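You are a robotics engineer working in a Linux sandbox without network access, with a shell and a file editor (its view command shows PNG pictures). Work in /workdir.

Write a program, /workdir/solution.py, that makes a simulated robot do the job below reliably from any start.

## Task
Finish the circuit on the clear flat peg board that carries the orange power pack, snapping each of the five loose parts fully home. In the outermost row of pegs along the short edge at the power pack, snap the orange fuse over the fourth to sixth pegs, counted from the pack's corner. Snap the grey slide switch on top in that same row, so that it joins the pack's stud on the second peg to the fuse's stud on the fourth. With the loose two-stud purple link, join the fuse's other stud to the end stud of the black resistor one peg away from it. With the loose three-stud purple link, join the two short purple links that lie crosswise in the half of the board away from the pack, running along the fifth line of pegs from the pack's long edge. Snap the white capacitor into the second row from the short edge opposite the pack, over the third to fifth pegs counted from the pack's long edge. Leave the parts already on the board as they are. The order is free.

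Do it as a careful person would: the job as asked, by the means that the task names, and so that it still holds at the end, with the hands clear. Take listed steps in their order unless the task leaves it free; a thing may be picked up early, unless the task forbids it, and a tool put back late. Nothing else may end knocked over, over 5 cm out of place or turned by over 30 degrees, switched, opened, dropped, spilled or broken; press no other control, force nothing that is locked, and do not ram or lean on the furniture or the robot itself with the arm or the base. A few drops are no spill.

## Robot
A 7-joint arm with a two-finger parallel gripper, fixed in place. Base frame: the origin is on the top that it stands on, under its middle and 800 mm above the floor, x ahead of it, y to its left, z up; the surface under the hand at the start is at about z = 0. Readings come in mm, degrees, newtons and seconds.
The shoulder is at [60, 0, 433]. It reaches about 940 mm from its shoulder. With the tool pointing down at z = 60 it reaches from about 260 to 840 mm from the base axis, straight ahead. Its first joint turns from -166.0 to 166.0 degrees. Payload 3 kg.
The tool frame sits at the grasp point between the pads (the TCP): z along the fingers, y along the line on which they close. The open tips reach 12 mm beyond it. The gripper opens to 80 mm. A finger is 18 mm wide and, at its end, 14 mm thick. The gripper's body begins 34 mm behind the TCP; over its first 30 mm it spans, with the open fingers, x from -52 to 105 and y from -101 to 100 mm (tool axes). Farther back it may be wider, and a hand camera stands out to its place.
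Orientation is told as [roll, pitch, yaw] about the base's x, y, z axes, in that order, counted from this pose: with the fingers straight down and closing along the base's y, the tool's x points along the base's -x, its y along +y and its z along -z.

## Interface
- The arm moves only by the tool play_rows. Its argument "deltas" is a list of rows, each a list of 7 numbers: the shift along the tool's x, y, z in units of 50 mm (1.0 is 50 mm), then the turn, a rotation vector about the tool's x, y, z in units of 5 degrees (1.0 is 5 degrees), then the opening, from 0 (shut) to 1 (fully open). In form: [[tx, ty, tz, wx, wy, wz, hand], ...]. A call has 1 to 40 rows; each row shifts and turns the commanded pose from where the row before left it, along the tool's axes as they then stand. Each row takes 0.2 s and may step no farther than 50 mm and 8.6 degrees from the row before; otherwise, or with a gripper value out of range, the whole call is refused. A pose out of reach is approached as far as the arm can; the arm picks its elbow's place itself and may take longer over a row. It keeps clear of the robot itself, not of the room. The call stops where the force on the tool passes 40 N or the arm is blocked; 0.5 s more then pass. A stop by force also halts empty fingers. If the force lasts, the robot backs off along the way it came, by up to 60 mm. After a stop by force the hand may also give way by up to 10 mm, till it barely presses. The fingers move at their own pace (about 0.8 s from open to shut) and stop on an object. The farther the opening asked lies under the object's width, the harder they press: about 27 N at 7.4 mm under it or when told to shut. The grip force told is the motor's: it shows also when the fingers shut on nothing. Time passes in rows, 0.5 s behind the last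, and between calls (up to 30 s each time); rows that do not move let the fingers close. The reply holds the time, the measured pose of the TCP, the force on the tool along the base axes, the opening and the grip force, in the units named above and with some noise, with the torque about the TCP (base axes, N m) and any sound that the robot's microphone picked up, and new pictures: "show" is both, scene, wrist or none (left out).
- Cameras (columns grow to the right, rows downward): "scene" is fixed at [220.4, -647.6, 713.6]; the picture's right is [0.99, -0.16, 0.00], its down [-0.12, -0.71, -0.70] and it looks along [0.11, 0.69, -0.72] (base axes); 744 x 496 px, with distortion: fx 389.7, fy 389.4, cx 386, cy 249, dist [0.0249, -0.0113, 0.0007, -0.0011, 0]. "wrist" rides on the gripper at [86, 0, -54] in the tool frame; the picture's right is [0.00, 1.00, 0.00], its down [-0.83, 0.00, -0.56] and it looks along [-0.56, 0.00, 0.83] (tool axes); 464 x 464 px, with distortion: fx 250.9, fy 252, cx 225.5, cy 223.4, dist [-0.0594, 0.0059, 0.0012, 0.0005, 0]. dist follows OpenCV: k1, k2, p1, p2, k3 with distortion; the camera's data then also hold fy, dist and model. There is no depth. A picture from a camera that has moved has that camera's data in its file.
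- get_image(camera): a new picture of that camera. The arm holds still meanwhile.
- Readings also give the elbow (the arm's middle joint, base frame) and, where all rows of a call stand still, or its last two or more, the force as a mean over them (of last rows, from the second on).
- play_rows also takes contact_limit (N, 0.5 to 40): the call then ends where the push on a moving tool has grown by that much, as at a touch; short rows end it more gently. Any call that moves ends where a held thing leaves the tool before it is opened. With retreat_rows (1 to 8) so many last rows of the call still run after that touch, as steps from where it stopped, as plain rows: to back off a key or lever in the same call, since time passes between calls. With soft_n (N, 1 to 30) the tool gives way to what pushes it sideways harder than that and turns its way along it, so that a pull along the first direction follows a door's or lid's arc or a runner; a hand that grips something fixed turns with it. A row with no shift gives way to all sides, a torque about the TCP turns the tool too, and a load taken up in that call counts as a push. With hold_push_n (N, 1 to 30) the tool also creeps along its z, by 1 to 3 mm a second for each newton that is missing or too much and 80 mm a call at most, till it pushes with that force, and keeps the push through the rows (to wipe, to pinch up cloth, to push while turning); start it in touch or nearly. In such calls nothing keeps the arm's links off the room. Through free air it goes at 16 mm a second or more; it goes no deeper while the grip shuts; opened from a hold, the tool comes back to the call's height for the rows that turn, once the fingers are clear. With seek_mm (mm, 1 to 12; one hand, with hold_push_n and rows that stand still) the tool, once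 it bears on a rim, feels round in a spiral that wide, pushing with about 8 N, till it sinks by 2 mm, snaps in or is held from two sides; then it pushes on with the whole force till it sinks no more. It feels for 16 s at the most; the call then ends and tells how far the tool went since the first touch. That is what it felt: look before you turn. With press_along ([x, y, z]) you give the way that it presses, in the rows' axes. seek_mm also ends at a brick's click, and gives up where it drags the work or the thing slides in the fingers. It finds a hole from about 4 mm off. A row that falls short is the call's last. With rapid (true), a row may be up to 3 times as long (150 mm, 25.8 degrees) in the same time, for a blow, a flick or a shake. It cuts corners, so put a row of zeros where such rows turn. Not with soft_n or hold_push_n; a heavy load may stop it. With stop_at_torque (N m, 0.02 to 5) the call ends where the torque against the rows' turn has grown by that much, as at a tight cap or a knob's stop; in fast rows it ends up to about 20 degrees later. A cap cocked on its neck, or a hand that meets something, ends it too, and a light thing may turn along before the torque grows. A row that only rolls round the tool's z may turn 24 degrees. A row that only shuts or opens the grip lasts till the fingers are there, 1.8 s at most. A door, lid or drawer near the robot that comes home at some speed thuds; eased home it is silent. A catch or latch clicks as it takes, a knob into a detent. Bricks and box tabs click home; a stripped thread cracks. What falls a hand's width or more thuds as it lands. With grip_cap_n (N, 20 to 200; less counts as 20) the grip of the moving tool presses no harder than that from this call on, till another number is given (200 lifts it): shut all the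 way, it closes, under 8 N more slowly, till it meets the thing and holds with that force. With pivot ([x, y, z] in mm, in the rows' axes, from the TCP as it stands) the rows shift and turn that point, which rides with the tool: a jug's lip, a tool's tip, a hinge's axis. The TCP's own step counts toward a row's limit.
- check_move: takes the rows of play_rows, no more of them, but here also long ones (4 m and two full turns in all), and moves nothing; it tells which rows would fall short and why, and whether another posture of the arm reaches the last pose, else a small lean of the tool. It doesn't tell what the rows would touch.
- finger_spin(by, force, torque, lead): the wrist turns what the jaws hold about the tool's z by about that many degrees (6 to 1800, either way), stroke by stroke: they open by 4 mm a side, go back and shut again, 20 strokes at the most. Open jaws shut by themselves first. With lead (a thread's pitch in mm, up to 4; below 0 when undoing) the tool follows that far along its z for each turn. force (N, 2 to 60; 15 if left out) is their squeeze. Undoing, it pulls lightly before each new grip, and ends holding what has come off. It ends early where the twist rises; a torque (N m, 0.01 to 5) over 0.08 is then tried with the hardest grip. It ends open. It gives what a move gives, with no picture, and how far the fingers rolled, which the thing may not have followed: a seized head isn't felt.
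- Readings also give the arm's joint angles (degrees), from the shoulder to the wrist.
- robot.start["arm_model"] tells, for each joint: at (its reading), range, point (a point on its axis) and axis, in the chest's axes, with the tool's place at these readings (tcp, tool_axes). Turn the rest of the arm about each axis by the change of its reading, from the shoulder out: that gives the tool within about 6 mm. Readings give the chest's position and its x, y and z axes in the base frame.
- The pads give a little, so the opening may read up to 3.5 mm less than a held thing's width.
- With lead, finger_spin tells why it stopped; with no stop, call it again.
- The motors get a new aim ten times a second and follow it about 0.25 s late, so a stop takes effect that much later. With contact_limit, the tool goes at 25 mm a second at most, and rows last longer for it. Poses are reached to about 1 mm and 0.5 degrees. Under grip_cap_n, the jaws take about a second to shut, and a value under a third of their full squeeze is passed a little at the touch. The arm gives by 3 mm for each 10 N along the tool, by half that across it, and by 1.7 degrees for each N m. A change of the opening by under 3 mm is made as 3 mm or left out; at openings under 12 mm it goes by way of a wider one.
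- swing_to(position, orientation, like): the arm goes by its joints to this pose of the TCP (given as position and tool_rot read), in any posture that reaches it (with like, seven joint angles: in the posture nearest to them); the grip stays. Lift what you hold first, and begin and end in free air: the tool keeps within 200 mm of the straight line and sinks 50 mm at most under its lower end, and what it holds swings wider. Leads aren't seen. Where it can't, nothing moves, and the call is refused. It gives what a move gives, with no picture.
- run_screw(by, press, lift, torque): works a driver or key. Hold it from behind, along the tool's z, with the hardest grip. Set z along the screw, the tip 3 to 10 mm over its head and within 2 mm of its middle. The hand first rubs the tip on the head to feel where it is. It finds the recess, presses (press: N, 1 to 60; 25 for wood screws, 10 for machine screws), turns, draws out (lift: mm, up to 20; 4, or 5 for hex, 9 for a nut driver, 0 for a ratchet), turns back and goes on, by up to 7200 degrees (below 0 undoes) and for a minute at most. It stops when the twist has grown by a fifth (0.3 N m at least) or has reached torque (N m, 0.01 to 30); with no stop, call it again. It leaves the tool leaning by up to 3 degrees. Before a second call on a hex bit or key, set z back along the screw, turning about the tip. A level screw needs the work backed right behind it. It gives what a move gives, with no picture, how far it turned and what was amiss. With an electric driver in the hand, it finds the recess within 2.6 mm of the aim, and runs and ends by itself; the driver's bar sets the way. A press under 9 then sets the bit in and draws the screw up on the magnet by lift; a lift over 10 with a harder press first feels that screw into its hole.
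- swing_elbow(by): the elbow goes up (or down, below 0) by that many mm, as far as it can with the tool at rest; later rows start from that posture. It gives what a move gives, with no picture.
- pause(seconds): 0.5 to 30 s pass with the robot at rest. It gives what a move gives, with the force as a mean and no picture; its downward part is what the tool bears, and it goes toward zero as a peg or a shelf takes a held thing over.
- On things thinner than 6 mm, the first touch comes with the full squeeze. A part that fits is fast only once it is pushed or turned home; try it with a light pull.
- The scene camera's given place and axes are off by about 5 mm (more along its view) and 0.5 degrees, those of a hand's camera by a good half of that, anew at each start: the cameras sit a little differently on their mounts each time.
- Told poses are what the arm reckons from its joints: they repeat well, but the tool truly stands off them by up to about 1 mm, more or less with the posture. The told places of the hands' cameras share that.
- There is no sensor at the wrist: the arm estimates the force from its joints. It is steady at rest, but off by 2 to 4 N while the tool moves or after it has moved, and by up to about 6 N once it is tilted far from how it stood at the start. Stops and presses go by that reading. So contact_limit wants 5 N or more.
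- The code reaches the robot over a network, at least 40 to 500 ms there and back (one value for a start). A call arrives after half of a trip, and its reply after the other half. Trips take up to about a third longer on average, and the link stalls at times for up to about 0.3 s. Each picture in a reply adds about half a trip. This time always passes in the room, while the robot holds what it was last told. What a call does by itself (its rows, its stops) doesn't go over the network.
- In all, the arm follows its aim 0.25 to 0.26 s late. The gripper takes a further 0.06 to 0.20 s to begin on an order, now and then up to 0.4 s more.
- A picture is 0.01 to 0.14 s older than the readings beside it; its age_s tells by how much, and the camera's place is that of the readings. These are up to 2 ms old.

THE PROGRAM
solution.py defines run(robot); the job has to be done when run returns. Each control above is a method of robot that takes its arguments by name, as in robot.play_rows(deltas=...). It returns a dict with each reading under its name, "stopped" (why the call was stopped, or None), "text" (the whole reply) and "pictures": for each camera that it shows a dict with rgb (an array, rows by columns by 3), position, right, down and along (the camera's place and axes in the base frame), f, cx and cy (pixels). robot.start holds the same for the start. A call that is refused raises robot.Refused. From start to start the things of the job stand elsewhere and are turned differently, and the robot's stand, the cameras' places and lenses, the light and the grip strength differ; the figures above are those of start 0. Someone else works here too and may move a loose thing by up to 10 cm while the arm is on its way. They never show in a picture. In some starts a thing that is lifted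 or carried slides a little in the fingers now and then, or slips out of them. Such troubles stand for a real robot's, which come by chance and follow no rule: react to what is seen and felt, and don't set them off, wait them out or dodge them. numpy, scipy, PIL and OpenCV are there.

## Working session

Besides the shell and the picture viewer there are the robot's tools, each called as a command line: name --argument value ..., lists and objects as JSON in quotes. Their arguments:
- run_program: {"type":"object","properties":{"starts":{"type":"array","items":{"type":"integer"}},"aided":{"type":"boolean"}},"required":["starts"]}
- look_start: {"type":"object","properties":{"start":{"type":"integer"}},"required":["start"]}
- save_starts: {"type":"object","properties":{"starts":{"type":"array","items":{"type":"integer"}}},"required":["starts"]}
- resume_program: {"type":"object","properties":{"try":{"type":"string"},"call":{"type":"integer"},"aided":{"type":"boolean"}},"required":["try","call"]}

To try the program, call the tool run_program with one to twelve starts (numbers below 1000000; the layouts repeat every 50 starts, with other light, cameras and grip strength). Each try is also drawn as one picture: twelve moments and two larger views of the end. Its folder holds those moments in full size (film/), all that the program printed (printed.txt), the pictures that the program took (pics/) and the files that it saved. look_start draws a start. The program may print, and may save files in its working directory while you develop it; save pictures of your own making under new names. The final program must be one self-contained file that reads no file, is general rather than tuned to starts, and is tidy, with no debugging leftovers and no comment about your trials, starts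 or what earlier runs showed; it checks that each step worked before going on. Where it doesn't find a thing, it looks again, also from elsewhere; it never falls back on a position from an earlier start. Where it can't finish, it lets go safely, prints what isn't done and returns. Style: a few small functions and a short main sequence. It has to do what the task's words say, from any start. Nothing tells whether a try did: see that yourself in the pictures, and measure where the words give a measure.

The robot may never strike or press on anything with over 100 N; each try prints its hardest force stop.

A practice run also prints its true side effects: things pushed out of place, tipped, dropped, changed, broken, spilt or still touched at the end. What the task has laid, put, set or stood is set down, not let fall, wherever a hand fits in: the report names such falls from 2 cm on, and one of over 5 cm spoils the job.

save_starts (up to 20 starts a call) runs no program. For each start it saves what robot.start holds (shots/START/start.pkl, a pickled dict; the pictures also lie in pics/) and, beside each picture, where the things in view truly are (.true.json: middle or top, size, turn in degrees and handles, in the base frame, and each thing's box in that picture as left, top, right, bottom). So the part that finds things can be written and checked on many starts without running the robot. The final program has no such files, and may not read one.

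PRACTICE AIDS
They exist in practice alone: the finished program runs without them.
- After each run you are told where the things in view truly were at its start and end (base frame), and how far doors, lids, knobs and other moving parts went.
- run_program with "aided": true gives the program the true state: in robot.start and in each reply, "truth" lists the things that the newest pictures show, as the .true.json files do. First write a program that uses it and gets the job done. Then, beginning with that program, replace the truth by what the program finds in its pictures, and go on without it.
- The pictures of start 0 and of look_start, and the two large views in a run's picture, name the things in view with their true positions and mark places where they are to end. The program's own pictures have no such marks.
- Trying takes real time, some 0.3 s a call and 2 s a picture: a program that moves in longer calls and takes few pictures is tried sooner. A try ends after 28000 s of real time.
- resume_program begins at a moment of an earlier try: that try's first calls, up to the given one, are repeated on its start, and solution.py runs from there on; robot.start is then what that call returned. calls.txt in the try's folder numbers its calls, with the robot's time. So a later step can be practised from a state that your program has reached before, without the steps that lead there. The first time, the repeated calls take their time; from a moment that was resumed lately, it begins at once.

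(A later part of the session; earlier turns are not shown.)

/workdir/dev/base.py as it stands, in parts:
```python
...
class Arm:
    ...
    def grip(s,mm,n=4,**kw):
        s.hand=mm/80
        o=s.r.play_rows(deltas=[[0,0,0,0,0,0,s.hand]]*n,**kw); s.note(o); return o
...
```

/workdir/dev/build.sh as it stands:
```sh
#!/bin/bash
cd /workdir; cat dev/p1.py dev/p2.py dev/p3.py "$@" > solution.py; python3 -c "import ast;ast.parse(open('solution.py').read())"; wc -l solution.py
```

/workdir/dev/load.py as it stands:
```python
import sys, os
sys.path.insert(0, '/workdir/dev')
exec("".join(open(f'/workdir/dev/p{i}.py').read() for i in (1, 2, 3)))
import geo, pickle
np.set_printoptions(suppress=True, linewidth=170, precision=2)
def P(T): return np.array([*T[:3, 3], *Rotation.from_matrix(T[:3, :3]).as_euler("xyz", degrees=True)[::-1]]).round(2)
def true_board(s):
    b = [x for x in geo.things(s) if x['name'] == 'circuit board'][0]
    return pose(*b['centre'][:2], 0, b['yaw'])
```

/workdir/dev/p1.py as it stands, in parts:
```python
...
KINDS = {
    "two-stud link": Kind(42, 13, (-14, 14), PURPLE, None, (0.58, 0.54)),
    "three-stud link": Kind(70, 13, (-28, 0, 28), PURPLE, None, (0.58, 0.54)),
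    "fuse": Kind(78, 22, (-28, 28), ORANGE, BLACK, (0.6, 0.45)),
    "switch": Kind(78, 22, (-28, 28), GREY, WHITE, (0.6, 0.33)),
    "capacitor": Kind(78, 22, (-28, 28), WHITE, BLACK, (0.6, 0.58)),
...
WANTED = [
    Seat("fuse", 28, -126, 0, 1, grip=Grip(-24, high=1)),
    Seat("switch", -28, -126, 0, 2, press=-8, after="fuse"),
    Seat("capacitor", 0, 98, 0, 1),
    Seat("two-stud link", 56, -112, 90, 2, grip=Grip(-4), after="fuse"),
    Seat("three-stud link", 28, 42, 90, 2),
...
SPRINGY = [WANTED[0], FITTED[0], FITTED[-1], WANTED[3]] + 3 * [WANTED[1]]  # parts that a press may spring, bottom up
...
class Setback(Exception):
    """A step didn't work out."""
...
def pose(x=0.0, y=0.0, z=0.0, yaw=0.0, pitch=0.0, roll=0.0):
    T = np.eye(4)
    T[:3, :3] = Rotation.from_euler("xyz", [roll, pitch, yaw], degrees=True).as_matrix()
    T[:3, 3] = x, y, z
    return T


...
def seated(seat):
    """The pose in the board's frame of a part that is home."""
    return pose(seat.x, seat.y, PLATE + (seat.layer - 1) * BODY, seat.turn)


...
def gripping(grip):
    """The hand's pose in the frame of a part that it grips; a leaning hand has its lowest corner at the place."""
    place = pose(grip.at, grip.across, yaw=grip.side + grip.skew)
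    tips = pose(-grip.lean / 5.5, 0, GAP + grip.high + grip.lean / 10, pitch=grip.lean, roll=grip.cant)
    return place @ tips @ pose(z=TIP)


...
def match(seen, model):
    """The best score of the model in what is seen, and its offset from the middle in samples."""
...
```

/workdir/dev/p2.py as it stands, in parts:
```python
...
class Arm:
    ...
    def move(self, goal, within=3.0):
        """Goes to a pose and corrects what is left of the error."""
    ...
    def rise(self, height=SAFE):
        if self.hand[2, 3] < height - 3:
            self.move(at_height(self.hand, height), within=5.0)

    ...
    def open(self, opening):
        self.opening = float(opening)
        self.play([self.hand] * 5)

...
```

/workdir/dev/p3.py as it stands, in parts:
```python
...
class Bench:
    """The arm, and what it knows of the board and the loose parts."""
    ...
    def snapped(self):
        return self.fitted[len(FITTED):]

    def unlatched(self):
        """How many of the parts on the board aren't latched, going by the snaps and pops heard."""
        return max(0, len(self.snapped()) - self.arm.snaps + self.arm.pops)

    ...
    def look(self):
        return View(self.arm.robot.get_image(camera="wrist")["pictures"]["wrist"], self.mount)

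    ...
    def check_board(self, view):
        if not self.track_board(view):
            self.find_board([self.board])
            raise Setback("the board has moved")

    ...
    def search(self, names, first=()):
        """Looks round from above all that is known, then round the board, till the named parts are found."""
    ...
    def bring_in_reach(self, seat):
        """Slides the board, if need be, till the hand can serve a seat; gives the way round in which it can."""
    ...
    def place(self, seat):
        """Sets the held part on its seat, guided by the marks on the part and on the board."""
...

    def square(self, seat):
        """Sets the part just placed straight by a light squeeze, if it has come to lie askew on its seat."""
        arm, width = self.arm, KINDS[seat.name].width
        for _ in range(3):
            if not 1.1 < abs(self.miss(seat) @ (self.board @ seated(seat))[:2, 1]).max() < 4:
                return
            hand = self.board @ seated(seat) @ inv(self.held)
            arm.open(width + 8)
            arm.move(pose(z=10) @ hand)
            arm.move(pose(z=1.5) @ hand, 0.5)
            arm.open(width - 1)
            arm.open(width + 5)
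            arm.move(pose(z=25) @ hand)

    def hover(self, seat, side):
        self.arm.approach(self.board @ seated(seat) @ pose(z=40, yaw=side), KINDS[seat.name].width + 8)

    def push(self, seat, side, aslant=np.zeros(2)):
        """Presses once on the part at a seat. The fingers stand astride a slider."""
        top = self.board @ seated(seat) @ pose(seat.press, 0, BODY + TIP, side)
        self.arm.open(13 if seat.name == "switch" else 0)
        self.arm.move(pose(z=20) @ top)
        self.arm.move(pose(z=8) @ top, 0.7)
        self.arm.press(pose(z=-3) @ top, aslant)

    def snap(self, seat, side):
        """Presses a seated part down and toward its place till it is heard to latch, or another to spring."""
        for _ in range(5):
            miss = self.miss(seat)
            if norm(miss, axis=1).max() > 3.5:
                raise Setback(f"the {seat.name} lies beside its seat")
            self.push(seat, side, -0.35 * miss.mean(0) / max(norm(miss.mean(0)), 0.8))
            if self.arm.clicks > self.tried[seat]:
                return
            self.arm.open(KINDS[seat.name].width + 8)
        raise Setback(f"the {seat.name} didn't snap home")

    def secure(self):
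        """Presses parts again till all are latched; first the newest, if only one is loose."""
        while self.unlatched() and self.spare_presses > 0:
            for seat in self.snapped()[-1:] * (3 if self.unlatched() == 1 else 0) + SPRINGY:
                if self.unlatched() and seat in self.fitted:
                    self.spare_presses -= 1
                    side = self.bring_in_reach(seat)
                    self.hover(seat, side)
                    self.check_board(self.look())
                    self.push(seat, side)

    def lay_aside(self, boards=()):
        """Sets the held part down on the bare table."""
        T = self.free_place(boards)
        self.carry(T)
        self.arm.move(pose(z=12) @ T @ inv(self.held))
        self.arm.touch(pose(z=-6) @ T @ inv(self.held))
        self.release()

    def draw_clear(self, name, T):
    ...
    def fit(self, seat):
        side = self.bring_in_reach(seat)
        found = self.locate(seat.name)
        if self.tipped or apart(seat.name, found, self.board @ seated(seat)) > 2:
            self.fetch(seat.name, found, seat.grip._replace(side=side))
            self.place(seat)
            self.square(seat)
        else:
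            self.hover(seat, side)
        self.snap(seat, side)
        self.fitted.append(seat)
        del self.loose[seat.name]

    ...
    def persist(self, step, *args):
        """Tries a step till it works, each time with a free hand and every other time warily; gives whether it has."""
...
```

```bash
cd /workdir; grep -n "" runs/073_start25/log.txt | sed -n '30,110p' | cut -c1-200; ls runs/073_start25/*.pkl
```

```text
30:#23 hover/approach/travel/move t321.1 [575.0, 533.7, 52.6] [0.3, 0.2, -7.1] F [-0.7, -2.3, 1.5] w 30.0 0.0 
31:#24 _run/miss/look PIC wrist
32:   refine board [532.75 412.07   0.   173.17   0.     0.  ] d [-0.52  0.06  0.   -0.03  0.    0.  ] ['16/16'] 
33:   refine switch [574.07 533.74  12.9  172.87  -0.04   0.  ] d [ 1.45  0.28 -0.1  -0.3  -0.04 -0.  ] ['4/4'] 
34:#25 _run/push/open t323.5 [574.9, 533.7, 52.4] [0.3, 0.2, -7.1] F [0.0, -2.1, -0.2] w 12.9 0.1  mean force: [-0.22, -2.18, 0.47]
35:#26 _run/push/move t324.6 [583.2, 532.8, 51.3] [0.2, -0.2, -6.6] F [-1.4, -0.7, 2.3] w 12.9 0.2 
36:#27 _run/push/move t325.6 [583.4, 532.7, 39.5] [-0.3, -0.1, -6.6] F [-0.6, -0.7, 0.6] w 12.9 0.0 
37:#28 _run/push/press/touch t328.9 [584.0, 532.9, 31.2] [-0.4, -0.1, -7.1] F [-0.3, -2.7, 2.5] w 12.9 0.4 stopped in row 12: the force on the tool changed by as much as was asked; the commanded pose 
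38:#29 _run/push/press t329.9 [584.1, 533.0, 31.2] [-0.3, -0.1, -7.1] F [-0.3, -2.7, 4.3] w 12.9 0.0 
39:#30 _run/push/press t331.0 [584.1, 532.9, 31.2] [0.0, 0.1, -7.0] F [-0.9, -2.4, 6.9] w 12.9 0.2 
40:#31 _run/push/press t332.0 [584.7, 533.2, 30.9] [0.0, 0.1, -7.0] F [-3.3, -2.2, 8.9] w 12.9 0.1 
41:#32 _run/push/press t333.1 [585.0, 533.4, 30.9] [0.1, 0.0, -7.0] F [-2.8, -2.1, 11.7] w 12.9 0.1 
42:#33 _run/push/press t334.1 [585.4, 533.5, 31.0] [0.1, 0.1, -7.0] F [-5.0, -2.8, 13.6] w 12.9 0.0 
43:#34 _run/push/press t335.2 [585.5, 533.5, 31.0] [0.2, 0.0, -7.0] F [-4.2, -2.6, 16.3] w 12.9 0.1 
44:#35 _run/push/press t336.2 [585.8, 533.6, 31.0] [0.2, 0.0, -7.0] F [-6.9, -3.3, 18.5] w 12.9 0.1 
45:#36 _run/push/press t337.3 [586.6, 533.8, 31.0] [0.3, 0.0, -7.0] F [-5.6, -3.4, 21.3] w 12.9 0.0 
46:#37 _run/push/press t338.3 [586.7, 533.8, 31.0] [0.2, 0.0, -7.0] F [-6.8, -4.5, 23.3] w 12.9 0.2 
47:#38 _run/push/press t339.4 [586.8, 533.8, 30.9] [0.3, 0.0, -7.0] F [-9.1, -3.8, 26.7] w 12.9 0.2 
48:#39 _run/push/press t340.4 [587.1, 533.9, 30.9] [0.3, 0.0, -7.0] F [-10.0, -4.8, 28.7] w 12.9 0.1 
49:#40 _run/push/press t342.4 [584.0, 533.1, 46.1] [0.0, 0.1, -7.0] F [0.0, -1.0, 0.1] w 12.9 0.1 
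50:#41 approach/soar/rise/move t343.7 [584.3, 532.9, 94.7] [-0.1, 0.1, -7.0] F [-0.6, -1.3, 0.3] w 12.9 0.0 
51:#42 hover/approach/soar/move t344.9 [571.5, 521.1, 150.3] [-0.1, 0.1, -7.0] F [1.2, -0.9, 0.0] w 12.9 0.0 
52:#43 hover/approach/soar/swing t345.8 [566.7, 525.1, 150.1] [-0.1, 0.1, -7.0] F [2.2, -2.2, 0.7] w 12.9 0.1 
53:#44 hover/approach/travel/move t347.6 [576.1, 533.8, 94.9] [0.0, 0.1, -6.5] F [-0.9, -2.1, 0.4] w 30.0 0.3 
54:#45 hover/approach/travel/move t348.8 [575.5, 533.8, 51.9] [0.1, 0.0, -7.0] F [0.3, -0.9, 0.0] w 30.0 0.0 
55:#46 _run/miss/look PIC wrist
56:   refine board [534.71 412.26   0.   173.2    0.     0.  ] d [-1.92 -0.42  0.    0.03  0.    0.  ] ['15/16'] 
57:   refine switch [575.68 533.91  12.87 172.39  -0.07   0.  ] d [ 1.72  0.36 -0.13 -0.81 -0.07  0.  ] ['3/4'] 
58:#47 _run/push/open t351.2 [575.4, 533.8, 52.0] [0.1, 0.0, -7.0] F [0.3, -0.9, 0.1] w 12.9 0.0  mean force: [0.31, -0.81, 0.07]
59:#48 _run/push/move t352.3 [585.2, 533.2, 51.1] [0.1, 0.1, -7.0] F [-0.5, 0.8, 2.5] w 12.9 0.1 
60:#49 _run/push/move t353.3 [585.6, 532.8, 39.8] [-0.1, -0.4, -6.5] F [-0.9, -2.0, -1.1] w 12.9 0.1 
61:#50 _run/push/move t354.4 [586.0, 533.8, 38.9] [0.1, 0.0, -7.0] F [-0.4, -0.4, -0.6] w 12.9 0.1 
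62:#51 _run/push/move t355.4 [585.1, 532.9, 39.2] [0.0, 0.1, -6.5] F [-0.6, 0.4, 0.7] w 12.9 0.0 
63:#52 _run/push/press/touch t358.7 [585.6, 533.0, 31.0] [0.0, 0.1, -7.0] F [-3.1, -1.3, 0.3] w 12.9 0.5 stopped in row 11: the force on the tool changed by as much as was asked; the commanded pose no
64:#53 _run/push/press t359.8 [585.1, 532.7, 31.0] [0.0, 0.0, -7.0] F [-3.6, -1.7, 3.0] w 12.9 0.0 
65:#54 _run/push/press t360.8 [584.8, 532.6, 31.0] [0.1, 0.0, -7.0] F [-1.5, -0.7, 3.5] w 12.9 0.2 
66:#55 _run/push/press t361.9 [584.8, 532.6, 30.9] [0.1, 0.0, -7.0] F [-2.3, -1.6, 5.5] w 12.9 0.1 
67:#56 _run/push/press t362.9 [584.8, 532.6, 30.9] [0.2, -0.1, -7.0] F [-2.5, -1.0, 8.2] w 12.9 0.0 
68:#57 _run/push/press t364.0 [584.8, 532.6, 30.9] [0.1, 0.0, -7.0] F [-5.7, -1.9, 10.9] w 12.9 0.1 
69:#58 _run/push/press t365.0 [585.2, 532.8, 30.9] [0.1, 0.0, -7.0] F [-6.7, -3.7, 14.7] w 12.9 0.2 
70:#59 _run/push/press t366.1 [585.2, 532.8, 30.9] [0.3, -0.1, -7.0] F [-4.9, -2.7, 15.3] w 12.9 0.1 
71:#60 _run/push/press t367.1 [585.2, 532.8, 30.9] [0.4, -0.1, -7.0] F [-5.4, -2.3, 18.0] w 12.9 0.4 
72:#61 _run/push/press t368.2 [585.3, 532.9, 30.9] [0.3, -0.1, -7.0] F [-8.3, -3.1, 20.9] w 12.9 0.3 
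73:#62 _run/push/press t369.2 [585.5, 533.0, 30.7] [0.4, -0.1, -7.0] F [-8.6, -2.7, 23.6] w 12.9 0.1 
74:#63 _run/push/press t370.3 [585.6, 533.0, 30.7] [0.4, -0.1, -7.0] F [-9.6, -3.6, 25.7] w 12.9 0.1 
75:#64 _run/push/press t371.3 [585.7, 533.0, 30.7] [0.5, -0.2, -7.0] F [-10.0, -3.1, 28.5] w 12.9 0.3 
76:#65 _run/push/press t372.4 [585.8, 533.0, 30.7] [0.7, -0.2, -7.0] F [-9.5, -1.9, 29.3] w 12.9 0.5 
77:#66 _run/push/press t374.6 [585.0, 532.4, 45.3] [0.0, 0.1, -7.0] F [-1.6, -1.8, 0.7] w 12.9 0.1 
78:#67 approach/soar/rise/move t375.9 [585.2, 533.2, 95.5] [0.0, 0.1, -7.0] F [0.3, -1.2, -0.2] w 12.9 0.1 
79:#68 hover/approach/soar/move t377.1 [572.4, 519.9, 150.0] [-0.1, -0.1, -7.1] F [0.5, -1.8, -0.9] w 12.9 0.0 
80:#69 hover/approach/soar/swing t378.0 [568.0, 524.2, 149.4] [-0.2, -0.1, -7.1] F [-0.1, -3.0, -1.2] w 12.9 0.1 
81:#70 hover/approach/travel/move t379.2 [577.2, 534.2, 95.1] [0.2, 0.0, -6.5] F [-0.3, -1.4, 1.7] w 30.0 0.1 
82:#71 hover/approach/travel/move t380.5 [577.0, 534.0, 52.1] [0.0, 0.1, -7.0] F [-0.4, -2.1, -0.7] w 30.0 0.0 
83:#72 _run/miss/look PIC wrist
84:   refine board [535.58 412.96   0.   173.22   0.     0.  ] d [-0.78 -0.8   0.    0.02  0.    0.  ] ['15/16'] 
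85:   refine switch [576.59 534.7   12.87 172.26  -0.1    0.  ] d [ 1.65  0.27 -0.13 -0.96 -0.1  -0.  ] ['4/4'] 
86:#73 _run/push/open t382.9 [577.2, 534.2, 52.4] [0.0, 0.1, -7.0] F [-0.4, -2.2, -0.6] w 12.9 0.0  mean force: [-0.47, -2.19, -0.62]
87:#74 _run/push/move t383.9 [586.2, 533.9, 51.4] [0.0, 0.1, -6.5] F [-1.8, -2.1, 0.8] w 12.9 0.1 
88:#75 _run/push/move t385.0 [586.5, 533.3, 39.4] [0.1, 0.0, -7.0] F [-1.0, -2.5, 0.6] w 12.9 0.2 
89:#76 _run/push/press/touch t388.0 [586.6, 534.3, 31.0] [0.1, 0.0, -6.5] F [-1.9, -2.2, 4.6] w 12.9 0.2 
90:#77 _run/push/press t389.1 [586.6, 534.3, 30.9] [0.1, 0.0, -6.5] F [-3.1, -2.4, 8.0] w 12.9 0.7 
91:#78 _run/push/press t390.1 [587.5, 534.9, 30.9] [0.1, -0.1, -6.5] F [-3.2, -4.0, 10.6] w 12.9 0.4 
92:#79 _run/push/press t391.2 [588.0, 535.3, 30.9] [0.1, -0.1, -6.5] F [-4.2, -4.3, 13.6] w 12.9 0.3 
93:#80 _run/push/press t392.2 [588.0, 535.3, 30.9] [0.2, -0.1, -6.5] F [-4.7, -3.9, 15.2] w 12.9 0.2 
94:#81 _run/push/press t393.3 [588.4, 535.6, 31.0] [0.2, -0.1, -6.5] F [-6.1, -5.0, 18.1] w 13.3 0.9 
95:#82 _run/push/press t394.3 [588.5, 535.6, 31.0] [0.3, -0.1, -6.5] F [-6.3, -4.2, 19.6] w 13.3 0.9 
96:#83 _run/push/press t395.4 [589.5, 536.2, 31.0] [0.1, -0.2, -6.6] F [-6.7, -3.0, 21.1] w 12.9 0.9 
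97:#84 _run/push/press t396.4 [589.6, 536.3, 31.0] [0.1, -0.2, -6.6] F [-8.2, -4.3, 23.5] w 12.9 0.2 
98:#85 _run/push/press t397.5 [589.9, 536.5, 30.9] [0.0, -0.2, -6.6] F [-9.8, -5.8, 27.5] w 12.9 1.3 
99:#86 _run/push/press t398.6 [590.2, 536.6, 30.9] [0.1, -0.2, -6.6] F [-9.4, -4.6, 28.5] w 12.9 1.2 
100:#87 _run/push/press t399.6 [590.4, 536.6, 30.9] [0.2, -0.2, -6.6] F [-11.8, -4.0, 32.0] w 12.9 0.7 
101:#88 _run/push/press t401.5 [586.0, 533.8, 42.9] [-0.2, 0.0, -6.5] F [-1.0, -1.2, -0.1] w 12.9 0.0 
102:#89 approach/soar/rise/move t402.7 [586.8, 534.1, 96.3] [-0.2, -0.1, -6.5] F [-1.4, 0.5, -0.8] w 12.9 0.0 
103:#90 hover/approach/soar/move t404.0 [572.2, 519.4, 149.0] [-0.2, -0.1, -6.5] F [-1.1, -0.1, -0.1] w 12.9 0.0 
104:#91 hover/approach/soar/swing t404.8 [568.3, 524.4, 149.9] [-0.2, -0.1, -6.6] F [-1.4, 0.2, -2.3] w 12.9 0.0 
105:#92 hover/approach/travel/move t406.1 [578.1, 534.8, 95.4] [0.1, 0.0, -7.1] F [-1.2, -1.5, 1.1] w 30.0 0.0 
106:#93 hover/approach/travel/move t407.3 [577.8, 534.9, 51.8] [0.2, 0.0, -6.5] F [-0.9, -1.4, 2.3] w 30.0 0.1 
107:#94 _run/miss/look PIC wrist
108:   refine board [537.4  413.25   0.   173.23   0.     0.  ] d [-1.77 -0.51  0.    0.01  0.    0.  ] ['15/16'] 
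109:   refine switch [578.28 534.91  12.85 172.03  -0.2    0.  ] d [ 1.75  0.37 -0.15 -1.2  -0.2   0.  ] ['4/4'] 
110:#95 _run/push/open t409.8 [577.7, 535.0, 51.9] [0.2, 0.0, -6.5] F [-0.8, -1.5, 2.2] w 12.9 0.0  mean force: [-0.92, -1.45, 2.23]
runs/073_start25/v004.pkl
runs/073_start25/v006.pkl
runs/073_start25/v008.pkl
runs/073_start25/v010.pkl
runs/073_start25/v012.pkl
runs/073_start25/v014.pkl
runs/073_start25/v016.pkl
runs/073_start25/v018.pkl
runs/073_start25/v020.pkl
runs/073_start25/v024.pkl
runs/073_start25/v046.pkl
runs/073_start25/v072.pkl
runs/073_start25/v094.pkl
runs/073_start25/v112.pkl
```

```bash
cd /workdir; python3 tmp/pr2.py 064 065 066 068 069 070 072 2>&1 | cut -c1-260 | tail -40
```

```text
start153 fus[snap@16] swi[snap@17][pop@back] S[snap@15] two[snap@16] cap[snap@18] thr[snap@14]
start156 cap[snap@16] thr[snap@16] fus[snap@19] swi- swi[snap@8] two[snap@15]
start157 fus[snap@15] swi[snap@13] two[snap@13] cap[snap@15] thr[snap@13]
start159 fus[snap@15] swi[snap@18] cap[snap@18] two[snap@13] thr[snap@14]
start162 cap[snap@18] thr[snap@15] fus[snap@17] swi[snap@17] two[pop, pop@18] two- two- two[snap@back] S[pop@1] S- S- S- S- S- S[pop@3] S[snap@21] S- S- S- S- S- S-
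start164 fus[snap@18] swi[snap@18] two[snap@14] cap[snap@19] thr[snap@17]
start165 fus[snap@15] swi- swi[snap@18] cap[snap@19] two[snap@15] thr[snap@15]
start167 fus[snap@2] swi[snap@12] cap[snap@17] two[snap@14] thr[snap@14]
start168 fus[snap@18] swi[snap@16] two[snap@17] thr[snap@14] cap[snap@17]
start169 fus[snap@18] swi[snap@16] cap[snap@20] two[snap@12] thr[snap@13]
start162 two[snap@14]
start162 S- S[snap@20] S- S[snap@16] S[pop@15] S- S- S- S- S[snap@3] S- S- S- S[snap@21]
start106 thr[snap@17] fus[snap@18] swi[snap@16] two[snap@16] cap[snap@16]
start122 fus[snap@17] swi[snap@17] two[snap@16] thr[snap@14] cap[snap@16]
start72 fus[snap@15] swi- swi[snap@5] two[snap@15] thr[snap@14]
start72 cap[snap@16]
start25 fus[snap@16] swi- swi- swi[snap@16] two[snap@16] thr[snap@12] cap[snap@18]
start26 fus[snap@16] swi[snap@16] cap[snap@15] two[snap@12] thr[snap@11]
fuse 15 [0.21 0.33 0.48] 0.6/0.2/x0.0[snap@17] 0.5/0.1/x0.2[snap@16] 0.5/0.2/x0.1[snap@19] 0.4/0.2/x0.3[snap@18] 0.3/0.1/x0.3[snap@18] 0.3/0.0/x0.4[snap@18] 0.2/0.1/x0.1[snap@16]
switch 15 [0.34 0.45 0.51] 0.7/0.2/x0.0[snap@16] 0.5/0.5/x0.0- 0.5/0.0/x-0.4- 0.5/0.1/x-0.5[snap@13] 0.4/0.1/x0.1[snap@17] 0.4/0.1/x0.6[snap@17] 0.4/0.1/x-0.2[snap@16]
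capacitor 15 [0.46 0.69 0.86] 1.4/0.8/x-0.3[snap@15] 0.9/0.7/x-0.3[snap@16] 0.8/0.4/x0.1[snap@18] 0.7/0.3/x-0.3[snap@17] 0.7/0.1/x-0.1[snap@15] 0.6/0.2/x-0.0[snap@19] 0.5/0.2/x-0.1[snap@16]
two-stud link 15 [0.35 0.42 0.48] 1.3/1.2/x-0.7[pop, pop@18] 0.5/0.1/x0.5[snap@14] 0.5/0.0/x-0.4[snap@12] 0.4/0.2/x-0.1[snap@14] 0.4/0.1/x-0.2[snap@17] 0.4/0.0/x-0.4[snap@15] 0.4/0.1/x-0.5[snap@16]
three-stud link 15 [0.45 0.53 0.63] 0.7/0.3/x-0.5[snap@17] 0.6/0.3/x-0.5[snap@14] 0.6/0.3/x-0.2[snap@13] 0.5/0.5/x-0.0[snap@16] 0.5/0.5/x-0.5[snap@15] 0.5/0.3/x-0.3[snap@11] 0.5/0.0/x0.3[snap@14]
```

```bash
cd /workdir; for f in runs/05[5-9]*/log.txt runs/06*/log.txt runs/07[02]*/log.txt; do python3 - $f <<'E'
import sys,re
L=open(sys.argv[1]).read().split('\n')
out=[];on=False;seq=[]
for i,l in enumerate(L):
    m=re.match(r'   refine (.*?) \[(.*?)\] d \[(.*?)\]',l)
    if m and m[1]!='board' and 'miss/look' in L[i-2]:
        on=m[1]=='switch'
        if on and 'snap/miss' in L[i-2]: d=m[3].split(); out.append(f"({d[0]},{d[1]},z{d[2]},{d[3]}°,p{d[4]})")
    if on and re.search(r'snap/push/press',l):
        p=re.search(r't[\d.]+ (\[.*?\]) (\[.*?\]) F (\[.*?\])',l); seq.append((eval(p[1]),eval(p[3]),re.findall(r'heard: ([a-z]*)',l)))
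    elif seq:
        out.append(f"z{seq[0][0][2]}>{seq[-2][0][2]} F{seq[-2][1][2]:.0f}"+"".join(h for s in seq for h in s[2])); seq=[]
if out: print(sys.argv[1].split('/')[1],*out[:10])
E
done | cut -c1-250
```

```text
055_start150 (-0.22,-0.,z0.09,-0.33°,p0.42)
055_start151 (-0.02,0.32,z0.03,0.32°,p0.22) (1.21,0.,z-0.12,0.2°,p-0.16) (1.78,0.27,z-0.23,-0.21°,p-0.54) (1.74,0.29,z-0.18,-0.52°,p-0.32)
055_start152 (-0.29,0.06,z0.08,-0.07°,p0.43)
055_start153 (-0.33,0.15,z0.07,-0.27°,p0.26)
055_start154 (-0.07,0.14,z0.06,-0.18°,p0.37)
055_start155 (-0.05,-0.57,z0.1,1.08°,p-0.66) (-1.87,-0.23,z-0.14,0.72°,p0.14) (-2.12,0.27,z-0.2,1.02°,p0.39) (-2.43,0.25,z-0.18,0.78°,p0.14) (-2.19,0.03,z-0.17,1.02°,p0.14)
055_start156 (-0.08,-0.31,z0.08,-0.1°,p0.44) (1.29,0.05,z-0.12,-0.32°,p-0.2) (1.47,0.38,z-0.17,-0.46°,p-0.34) (1.34,0.23,z-0.13,-0.56°,p-0.18)
055_start157 (-0.35,-0.32,z0.05,-0.08°,p0.35) (1.54,0.49,z-0.16,0.91°,p-0.27) (1.41,0.8,z-0.15,0.55°,p-0.15)
055_start158 (0.02,0.31,z0.1,0.29°,p0.6)
055_start159 (0.05,-0.16,z0.03,-0.21°,p0.34) (1.26,0.34,z-0.16,0.51°,p-0.31)
064_start153 (-0.46,-0.07,z0.11,-0.4°,p0.46) z32.3>31.1 F17snappop
064_start156 (-0.32,0.1,z0.13,-0.06°,p0.64) z32.9>30.9 F31 (1.41,0.4,z-0.11,-0.22°,p-0.08) z31.1>31.4 F8snap
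064_start157 (-0.52,-0.36,z0.13,-0.21°,p0.79) z32.9>31.8 F13snap
064_start159 (-0.5,0.03,z0.11,0.08°,p0.6) z32.8>31.5 F18snap
064_start162 (0.11,-0.33,z0.04,-0.22°,p0.31) z33.5>31.5 F17snap
064_start164 (-0.03,-0.15,z0.04,0.°,p0.23) z33.4>32.1 F18snap
064_start165 (-0.38,0.05,z0.09,-0.09°,p0.42) z33.0>31.0 F29 (1.77,0.17,z-0.15,-0.05°,p-0.19) z31.5>31.4 F18snap
064_start167 (-0.63,0.04,z0.08,-0.61°,p0.43) z33.0>31.2 F12snap
064_start168 (-0.2,0.24,z0.07,0.25°,p0.3) z32.2>30.7 F16snap
064_start169 (-0.,0.06,z0.03,0.15°,p0.35) z32.9>31.5 F16snap
069_start106 (-0.49,-0.12,z0.15,0.1°,p0.71) z32.6>31.5 F16snap
069_start122 (0.6,0.32,z-0.04,0.17°,p0.04) z32.8>31.5 F17snap
069_start72 (0.02,0.07,z0.08,-0.95°,p0.47) z33.0>31.1 F29 (0.92,-0.06,z-0.18,-0.49°,p-0.62) z31.5>31.6 F5snap
072_start25 (-0.44,-0.43,z0.09,0.08°,p0.42) z32.9>30.9 F28 (1.25,-0.31,z-0.12,0.51°,p-0.15) z31.3>31.0 F29 (1.22,-0.22,z-0.11,0.2°,p-0.13) z31.3>31.2 F16snap
072_start26 (0.03,-0.54,z0.09,-0.34°,p-0.5) z33.2>31.6 F16snap
```

```bash
cd /workdir; for f in runs/064*/log.txt runs/069*/log.txt runs/072*/log.txt; do python3 - $f <<'E'
import sys,re,numpy as np
L=open(sys.argv[1]).read().split('\n')
on=False;seq=[];k=0
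for i,l in enumerate(L):
    m=re.match(r'   refine (.*?) \[(.*?)\] d \[(.*?)\]',l)
    if m and m[1]=='board': B=np.array(m[2].split(),float)
    if m and m[1]!='board' and 'miss/look' in L[i-2]: on=m[1]=='switch'
    if on and re.search(r'snap/push/press',l):
        p=re.search(r't[\d.]+ (\[.*?\]) (\[.*?\]) F (\[.*?\]) w ([\d.]+) ([\d.]+)',l); a=np.radians(B[3]); R=np.array([[np.cos(a),np.sin(a)],[-np.sin(a),np.cos(a)]])
        pos=np.array(eval(p[1])); F=np.array(eval(p[3])); q=R@(pos[:2]-B[:2])-(-36,-126); f=R@F[:2]
        seq.append(f"{q[0]:+.1f},{q[1]:+.1f},{pos[2]-31.3:+.1f}|{f[0]:+.0f},{F[2]:.0f}"+("w"+p[4] if float(p[4])>13.15 else "")+"".join(re.findall(r'heard: ([a-z]*)',l)))
    elif seq:
        k+=1
        if k==1: print(sys.argv[1].split('/')[1],f"yaw{B[3]:.0f}",*seq[:9],'..',seq[-1])
        seq=[]
E
done | cut -c1-290; grep -n "press=" dev/old*/p1.py | cut -c1-150
```

```text
064_start153 yaw-128 -0.9,+0.3,+1.0|-0,-0 -1.1,+0.3,+0.9|+1,3 -0.6,+0.4,+0.9|-1,5 -1.0,+0.4,+0.8|+1,7 -1.1,+0.4,+0.8|+2,11 -1.1,+0.3,+0.8|+1,11 -1.2,+0.3,+0.6|+3,15 -1.1,+0.4,+0.6|+0,16 -0.8,+0.3,-0.2|-1,17snap .. -0.4,+0.1,+16.0|-0,-0pop
064_start156 yaw170 +0.1,-0.6,+1.6|-1,1w13.3 +0.2,-0.4,+1.5|-1,4 -0.0,-0.4,+1.5|+0,6 -0.2,-0.9,+1.4|+1,10w13.5 -0.1,-0.8,+1.4|-0,11w13.3 -0.2,-0.9,+1.3|-0,13w13.3 -0.1,-0.7,+0.7|-0,16w13.3 +0.2,-0.2,-0.3|+1,16w13.3 +0.2,-0.2,-0.3|+1,19w13.3 .. +0.4,+1.0,+15.4|-0,1w13.3
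064_start157 yaw64 +0.1,-0.4,+1.6|-0,0w13.3 -0.1,-0.3,+1.4|+0,4w13.3 -0.1,-0.5,+1.4|+0,8w13.3 -0.1,-0.4,+1.3|+1,10w13.3 +0.2,-0.3,+0.5|-0,13w13.3snap -0.3,-0.1,+16.3|+1,-2w13.3 .. -0.3,-0.1,+16.3|+1,-2w13.3
064_start159 yaw-51 +0.0,+0.6,+1.5|+1,2w13.3 +0.3,+0.4,+1.3|-0,6w13.3 +0.4,+0.4,+1.3|-1,9w13.3 +0.5,+0.4,+1.2|-0,12w13.3 +0.5,+0.2,+1.0|-4,17w13.3 +0.1,+0.0,+0.2|-3,18w13.3snap -0.5,+0.4,+15.7|+2,-2w13.3 .. -0.5,+0.4,+15.7|+2,-2w13.3
064_start162 yaw91 -0.0,-0.3,+2.2|+0,1 -0.3,-0.1,+2.1|-1,5 -0.4,-0.2,+2.0|-0,6 -0.4,-0.1,+2.0|-1,8 -0.5,-0.4,+1.9|+0,14 -0.5,-0.3,+1.7|-0,14 -0.8,+0.9,+0.4|+1,3w13.3 -0.4,+0.6,+0.3|+1,6w13.3 -0.5,+0.3,+0.3|+1,9w13.3 .. +0.2,-2.1,+24.3|-1,-0
064_start164 yaw-103 -0.2,+0.3,+2.1|-3,4 -0.4,+0.4,+2.1|-4,6 -0.2,+0.6,+2.0|-4,9 -0.2,+0.5,+2.0|-3,11 -0.3,+0.7,+1.9|-3,15 -0.3,+0.8,+1.7|-4,16 -0.3,+0.7,+0.8|-2,18snap +0.2,-0.6,+16.5|-2,2w13.3 .. +0.2,-0.6,+16.5|-2,2w13.3
064_start165 yaw110 -0.4,-0.4,+1.7|-2,2w13.3 -0.5,-0.4,+1.6|-1,5 -0.4,-0.5,+1.6|-2,7w13.3 -0.4,-0.6,+1.5|-1,9w13.3 -0.6,-0.6,+1.4|+1,14w13.3 -0.6,-0.6,+1.2|-1,15w13.3 +0.1,-0.5,-0.1|+1,14w13.3 +0.1,-0.5,-0.2|+1,18w13.3 +0.1,-0.5,-0.2|-1,20w13.3 .. +0.9,+0.9,+16.2|-3,-1w13.3
064_start167 yaw-99 -0.4,+0.7,+1.7|-1,0w13.4 -0.6,+0.4,+1.5|-0,6w13.4 -0.6,+0.4,+1.4|+1,7w13.4 -0.7,+0.4,+1.3|+1,11w13.4 -0.3,-0.3,-0.1|+0,12w13.4snap -0.9,+0.4,+15.9|+0,-1w13.4 .. -0.9,+0.4,+15.9|+0,-1w13.4
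064_start168 yaw-142 +0.2,-0.1,+0.9|+1,4w13.2 -0.0,-0.1,+0.8|+2,6w13.2 -0.2,-0.2,+0.8|+3,8w13.2 -0.2,-0.2,+0.6|+4,12w13.2 -0.1,-0.3,+0.6|+1,12w13.2 -0.2,-0.4,+0.6|+2,14w13.2 +0.1,-0.3,-0.6|+6,16w13.2snap +0.4,-0.5,+15.5|+0,0w13.2 .. +0.4,-0.5,+15.5|+0,0w13.2
064_start169 yaw-8 +0.2,-0.2,+1.6|-0,0 +0.3,-0.4,+1.4|-1,5 +0.5,-0.4,+1.4|-3,8 +0.6,-0.5,+1.3|-1,9 +0.6,-0.5,+1.1|-3,14 +0.0,-0.3,+0.2|-4,16snap -0.1,+0.0,+16.1|+0,-2 .. -0.1,+0.0,+16.1|+0,-2
069_start106 yaw171 -0.4,-0.9,+1.3|-0,3w13.4 -0.3,-1.0,+1.2|+1,6w13.4 -0.1,-1.0,+1.2|+1,7w13.4 -0.2,-1.1,+1.1|+1,9w13.4 -0.1,-1.1,+1.1|+0,12w13.4 +0.2,-1.1,+1.0|-2,13w13.4 +0.1,-0.8,+1.1|-0,16w13.4 +0.1,-0.6,+0.2|-2,16w13.3snap -0.2,-0.2,+16.1|-1,-0w13.3 .. -0.2,-0.2,+16.1|-1,-0w13.3
069_start122 yaw63 +0.8,-0.7,+1.5|-1,3 +0.6,-0.2,+1.4|-1,6 +0.4,-0.3,+1.3|+0,7 +0.6,-0.6,+1.3|-1,10 +0.7,-0.7,+1.2|-3,14 +0.6,-0.8,+1.1|-0,15 +0.2,-0.7,+0.2|-1,17snap -0.0,+0.3,+15.2|-1,-1 .. -0.0,+0.3,+15.2|-1,-1
069_start72 yaw62 +0.4,-0.0,+1.7|-2,2w13.2 +0.7,-0.2,+1.6|-3,5w13.2 +0.5,-0.2,+1.5|-1,6w13.2 +0.5,-0.3,+1.5|-2,8w13.2 +0.7,-0.4,+1.3|-4,13w13.2 +0.7,-0.4,+1.2|-4,14w13.2 -0.1,-0.5,-0.1|-3,16w13.2 -0.1,-0.5,-0.1|-5,19w13.2 -0.0,-0.6,-0.1|-4,20w13.2 .. -0.2,+0.2,+16.3|-2,-0w13.2
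072_start25 yaw174 -0.1,-1.0,+1.6|+1,-0w13.3 +0.0,-0.5,+1.5|+1,2w13.3 +0.1,-1.0,+1.5|+0,5w13.3 +0.1,-1.0,+1.4|+2,6w13.3 -0.0,-1.2,+1.4|+1,10w13.3 +0.1,-1.1,+1.3|+1,11w13.3 +0.2,-1.0,+1.3|+1,14w13.3 +0.4,-0.6,+1.3|-2,14w13.3 +1.1,-0.0,-0.3|-1,16w13.3 .. +1.2,-1.0,+15.1|-1,-0w13.3
072_start26 yaw18 +0.6,+0.4,+1.9|+1,2w13.2 +0.6,+0.2,+1.8|-1,6w13.2 +0.5,+0.2,+1.7|+1,8w13.2 +0.6,+0.2,+1.6|-1,10w13.2 +0.7,+0.3,+1.4|-2,15w13.2 +0.2,+0.3,+0.3|-1,16w13.2snap -0.0,+0.5,+16.2|+2,-0w13.2 .. -0.0,+0.5,+16.2|+2,-0w13.2
dev/old10/p1.py:46:    Seat("switch", -28, -126, 0, 2, press=-8, after="fuse"),
dev/old8/p1.py:46:    Seat("switch", -28, -126, 0, 2, press=-8, after="fuse"),
dev/old9/p1.py:46:    Seat("switch", -28, -126, 0, 2, press=-8, after="fuse"),
```

```bash
cd /workdir; grep -h -A3 "place/look" runs/064*/log.txt runs/069*/log.txt runs/072*/log.txt | grep "refine" | grep -v board | python3 -c "
import sys,re,numpy as np
d=np.array([re.search(r' d \[(.*?)\]',l)[1].split() for l in sys.stdin],float); print(len(d),np.percentile(abs(d[:,1]),[50,75,90,100]))"
python3 - <<'E'
s=open('dev/p3.py').read()
old=s[s.index("    def square(self, seat):"):s.index("    def hover(self, seat, side):")]
new='''    def set_true(self, seat, side):
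        """Corrects a part that lies a little amiss on its seat with a light grip; gives the miss that is left."""
        arm, width, clicks = self.arm, KINDS[seat.name].width, self.arm.clicks
        miss = self.miss(seat)
        for _ in range(3):
            home = self.board @ seated(seat)
            along, across = abs(miss @ home[:2, :2]).max(0)
            if norm(miss, axis=1).max() > 4 or along < 0.95 and across < 1.1 or arm.clicks > clicks:
                break
            hand = home @ gripping(seat.grip._replace(side=side))
            arm.open(width + 8)
            arm.move(pose(z=10) @ hand)
            arm.move(pose(z=1.5) @ hand, 0.5)
            arm.open(width - 1)
            if along > 0.5:
                arm.move(pose(*-home[:2, 0] * (miss.mean(0) @ home[:2, 0])) @ arm.hand, 0.5)
            arm.open(width + 5)
            arm.move(pose(z=25) @ hand)
            miss = self.miss(seat)
        return miss

'''
s=s.replace(old,new)
old=s[s.index("    def snap(self, seat, side):"):s.index("    def lay_aside(self")]
new='''    def snap(self, seat, side):
        """Presses a seated part down and toward its place till it is heard to latch, or another to spring."""
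        for _ in range(5):
            miss = self.set_true(seat, side)
            if norm(miss, axis=1).max() > 3.5:
                raise Setback(f"the {seat.name} lies beside its seat")
            if self.arm.clicks == self.tried[seat]:
                self.push(seat, side, -0.35 * miss.mean(0) / max(norm(miss.mean(0)), 0.8))
            if self.arm.clicks > self.tried[seat]:
                return
            self.arm.open(KINDS[seat.name].width + 8)
        raise Setback(f"the {seat.name} didn't snap home")

    def secure(self):
        """Presses parts again till all are latched; first the newest, if only one is loose."""
        while self.unlatched() and self.spare_presses > 0:
            for seat in self.snapped()[-1:] * (3 if self.unlatched() == 1 else 0) + SPRINGY:
                if self.unlatched() and seat in self.fitted:
                    self.spare_presses -= 1
                    self.press_again(seat)

    def press_again(self, seat):
        side = self.bring_in_reach(seat)
        self.hover(seat, side)
        self.check_board(self.look())
        if seat.layer == 2 or seat == self.fitted[-1]:
            self.set_true(seat, side)
        if self.unlatched():
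            self.push(seat, side)

'''
s=s.replace(old,new)
s=s.replace("            self.place(seat)\n            self.square(seat)\n","            self.place(seat)\n")
open('dev/p3.py','w').write(s)
E
cat > dev/x10.py <<'E'

# ---- development: state of 071_start25 after the switch's second press
def _run(robot):
    b = Bench(robot)
    b.arm.opening = 13.0
    b.board = pose(532.75, 412.07, 0, 173.17); b.mount = pose(2.14, 0.19, -2.62, 0.01, 0.02, -0.07)
    b.dark = cKDTree([[5000, 5000]]); b.start = b.arm.hand; b.bearings = [30, 90]
    b.fitted += [WANTED[0], WANTED[1]]; b.arm.snaps = 2; b.arm.pops = 1; b.spare_presses = 6
    b.persist(b.secure)
    print("unlatched", b.unlatched(), "spare", b.spare_presses)
    for k in range(4):
        b.hover(WANTED[1], 180); b.check_board(b.look()); b.push(WANTED[1], 180)
        print("pressed latched: unlatched", b.unlatched()); b.spare_presses = 4
        b.persist(b.secure)
        print("unlatched", b.unlatched(), "spare", b.spare_presses)
    b.arm.rise(150); b.look()
E
dev/build.sh dev/dbg.py dev/x10.py
```

```text
294 [0.165 0.28  0.397 0.76 ]
1365 solution.py
```

resume_program --try "runs/071_start25" --call 152 --aided true

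```text
start 25: the program ran to its end; ended at 1523 s after 1012 calls; force stops 1, the hardest at 40 N; side effects: work board was pushed out of place; picture: runs/074_start25/film.png
truly, at the start (base frame, mm): circuit board middle [575.0, 618.0, 4.0], turned 177.0 degrees; main switch middle [177.0, 600.0, 12.0], slid to 0.0 (shut 0.0, open 6.0); slide switch module middle [180.0, 600.0, 5.0], turned 0.0 degrees; short link middle [280.0, 470.0, 5.0], turned 0.0 degrees; fuse module middle [180.0, 680.0, 5.0], turned 0.0 degrees
truly, at the end (base frame, mm): circuit board middle [515.0, 413.0, 4.0], turned 168.0 degrees; lead middle [630.0, 501.0, 43.0]; main switch middle [571.0, 531.0, 25.0], slid to 0.0 (shut 0.0, open 6.0); jack plug middle [609.0, 473.0, 35.0], turned 168.0 degrees; slide switch module middle [568.0, 531.0, 17.0], turned 169.0 degrees; power pack middle [603.0, 496.0, 16.0], turned 168.0 degrees; short link middle [570.0, 473.0, 10.0], turned 168.0 degrees; short link middle [505.0, 501.0, 17.0], turned 168.0 degrees; fuse module middle [513.0, 542.0, 10.0], turned 169.0 degrees; lower medium link middle [551.0, 449.0, 10.0], turned 168.0 degrees; tapped resistor middle [502.0, 487.0, 10.0], turned 168.0 degrees; short link middle [548.0, 435.0, 17.0], turned 168.0 degrees; resistor module middle [474.0, 493.0, 10.0], turned 168.0 degrees; short link middle [466.0, 452.0, 17.0], turned 168.0 degrees; tapped resistor middle [540.0, 394.0, 10.0], turned 168.0 degrees; short link middle [499.0, 402.0, 10.0], turned 168.0 degrees
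truly, parts that move: main switch slides from 0 (shut) to 6 (open) mm: 0 at the start, 0 to 0 on the way, 0 at the end
unlatched 1 spare -3
pressed latched: unlatched 1
unlatched 1 spare -5
pressed latched: unlatched 1
unlatched 1 spare -5
pressed latched: unlatched 1
unlatched 1 spare -5
pressed latched: unlatched 0
unlatched 0 spare 4
```

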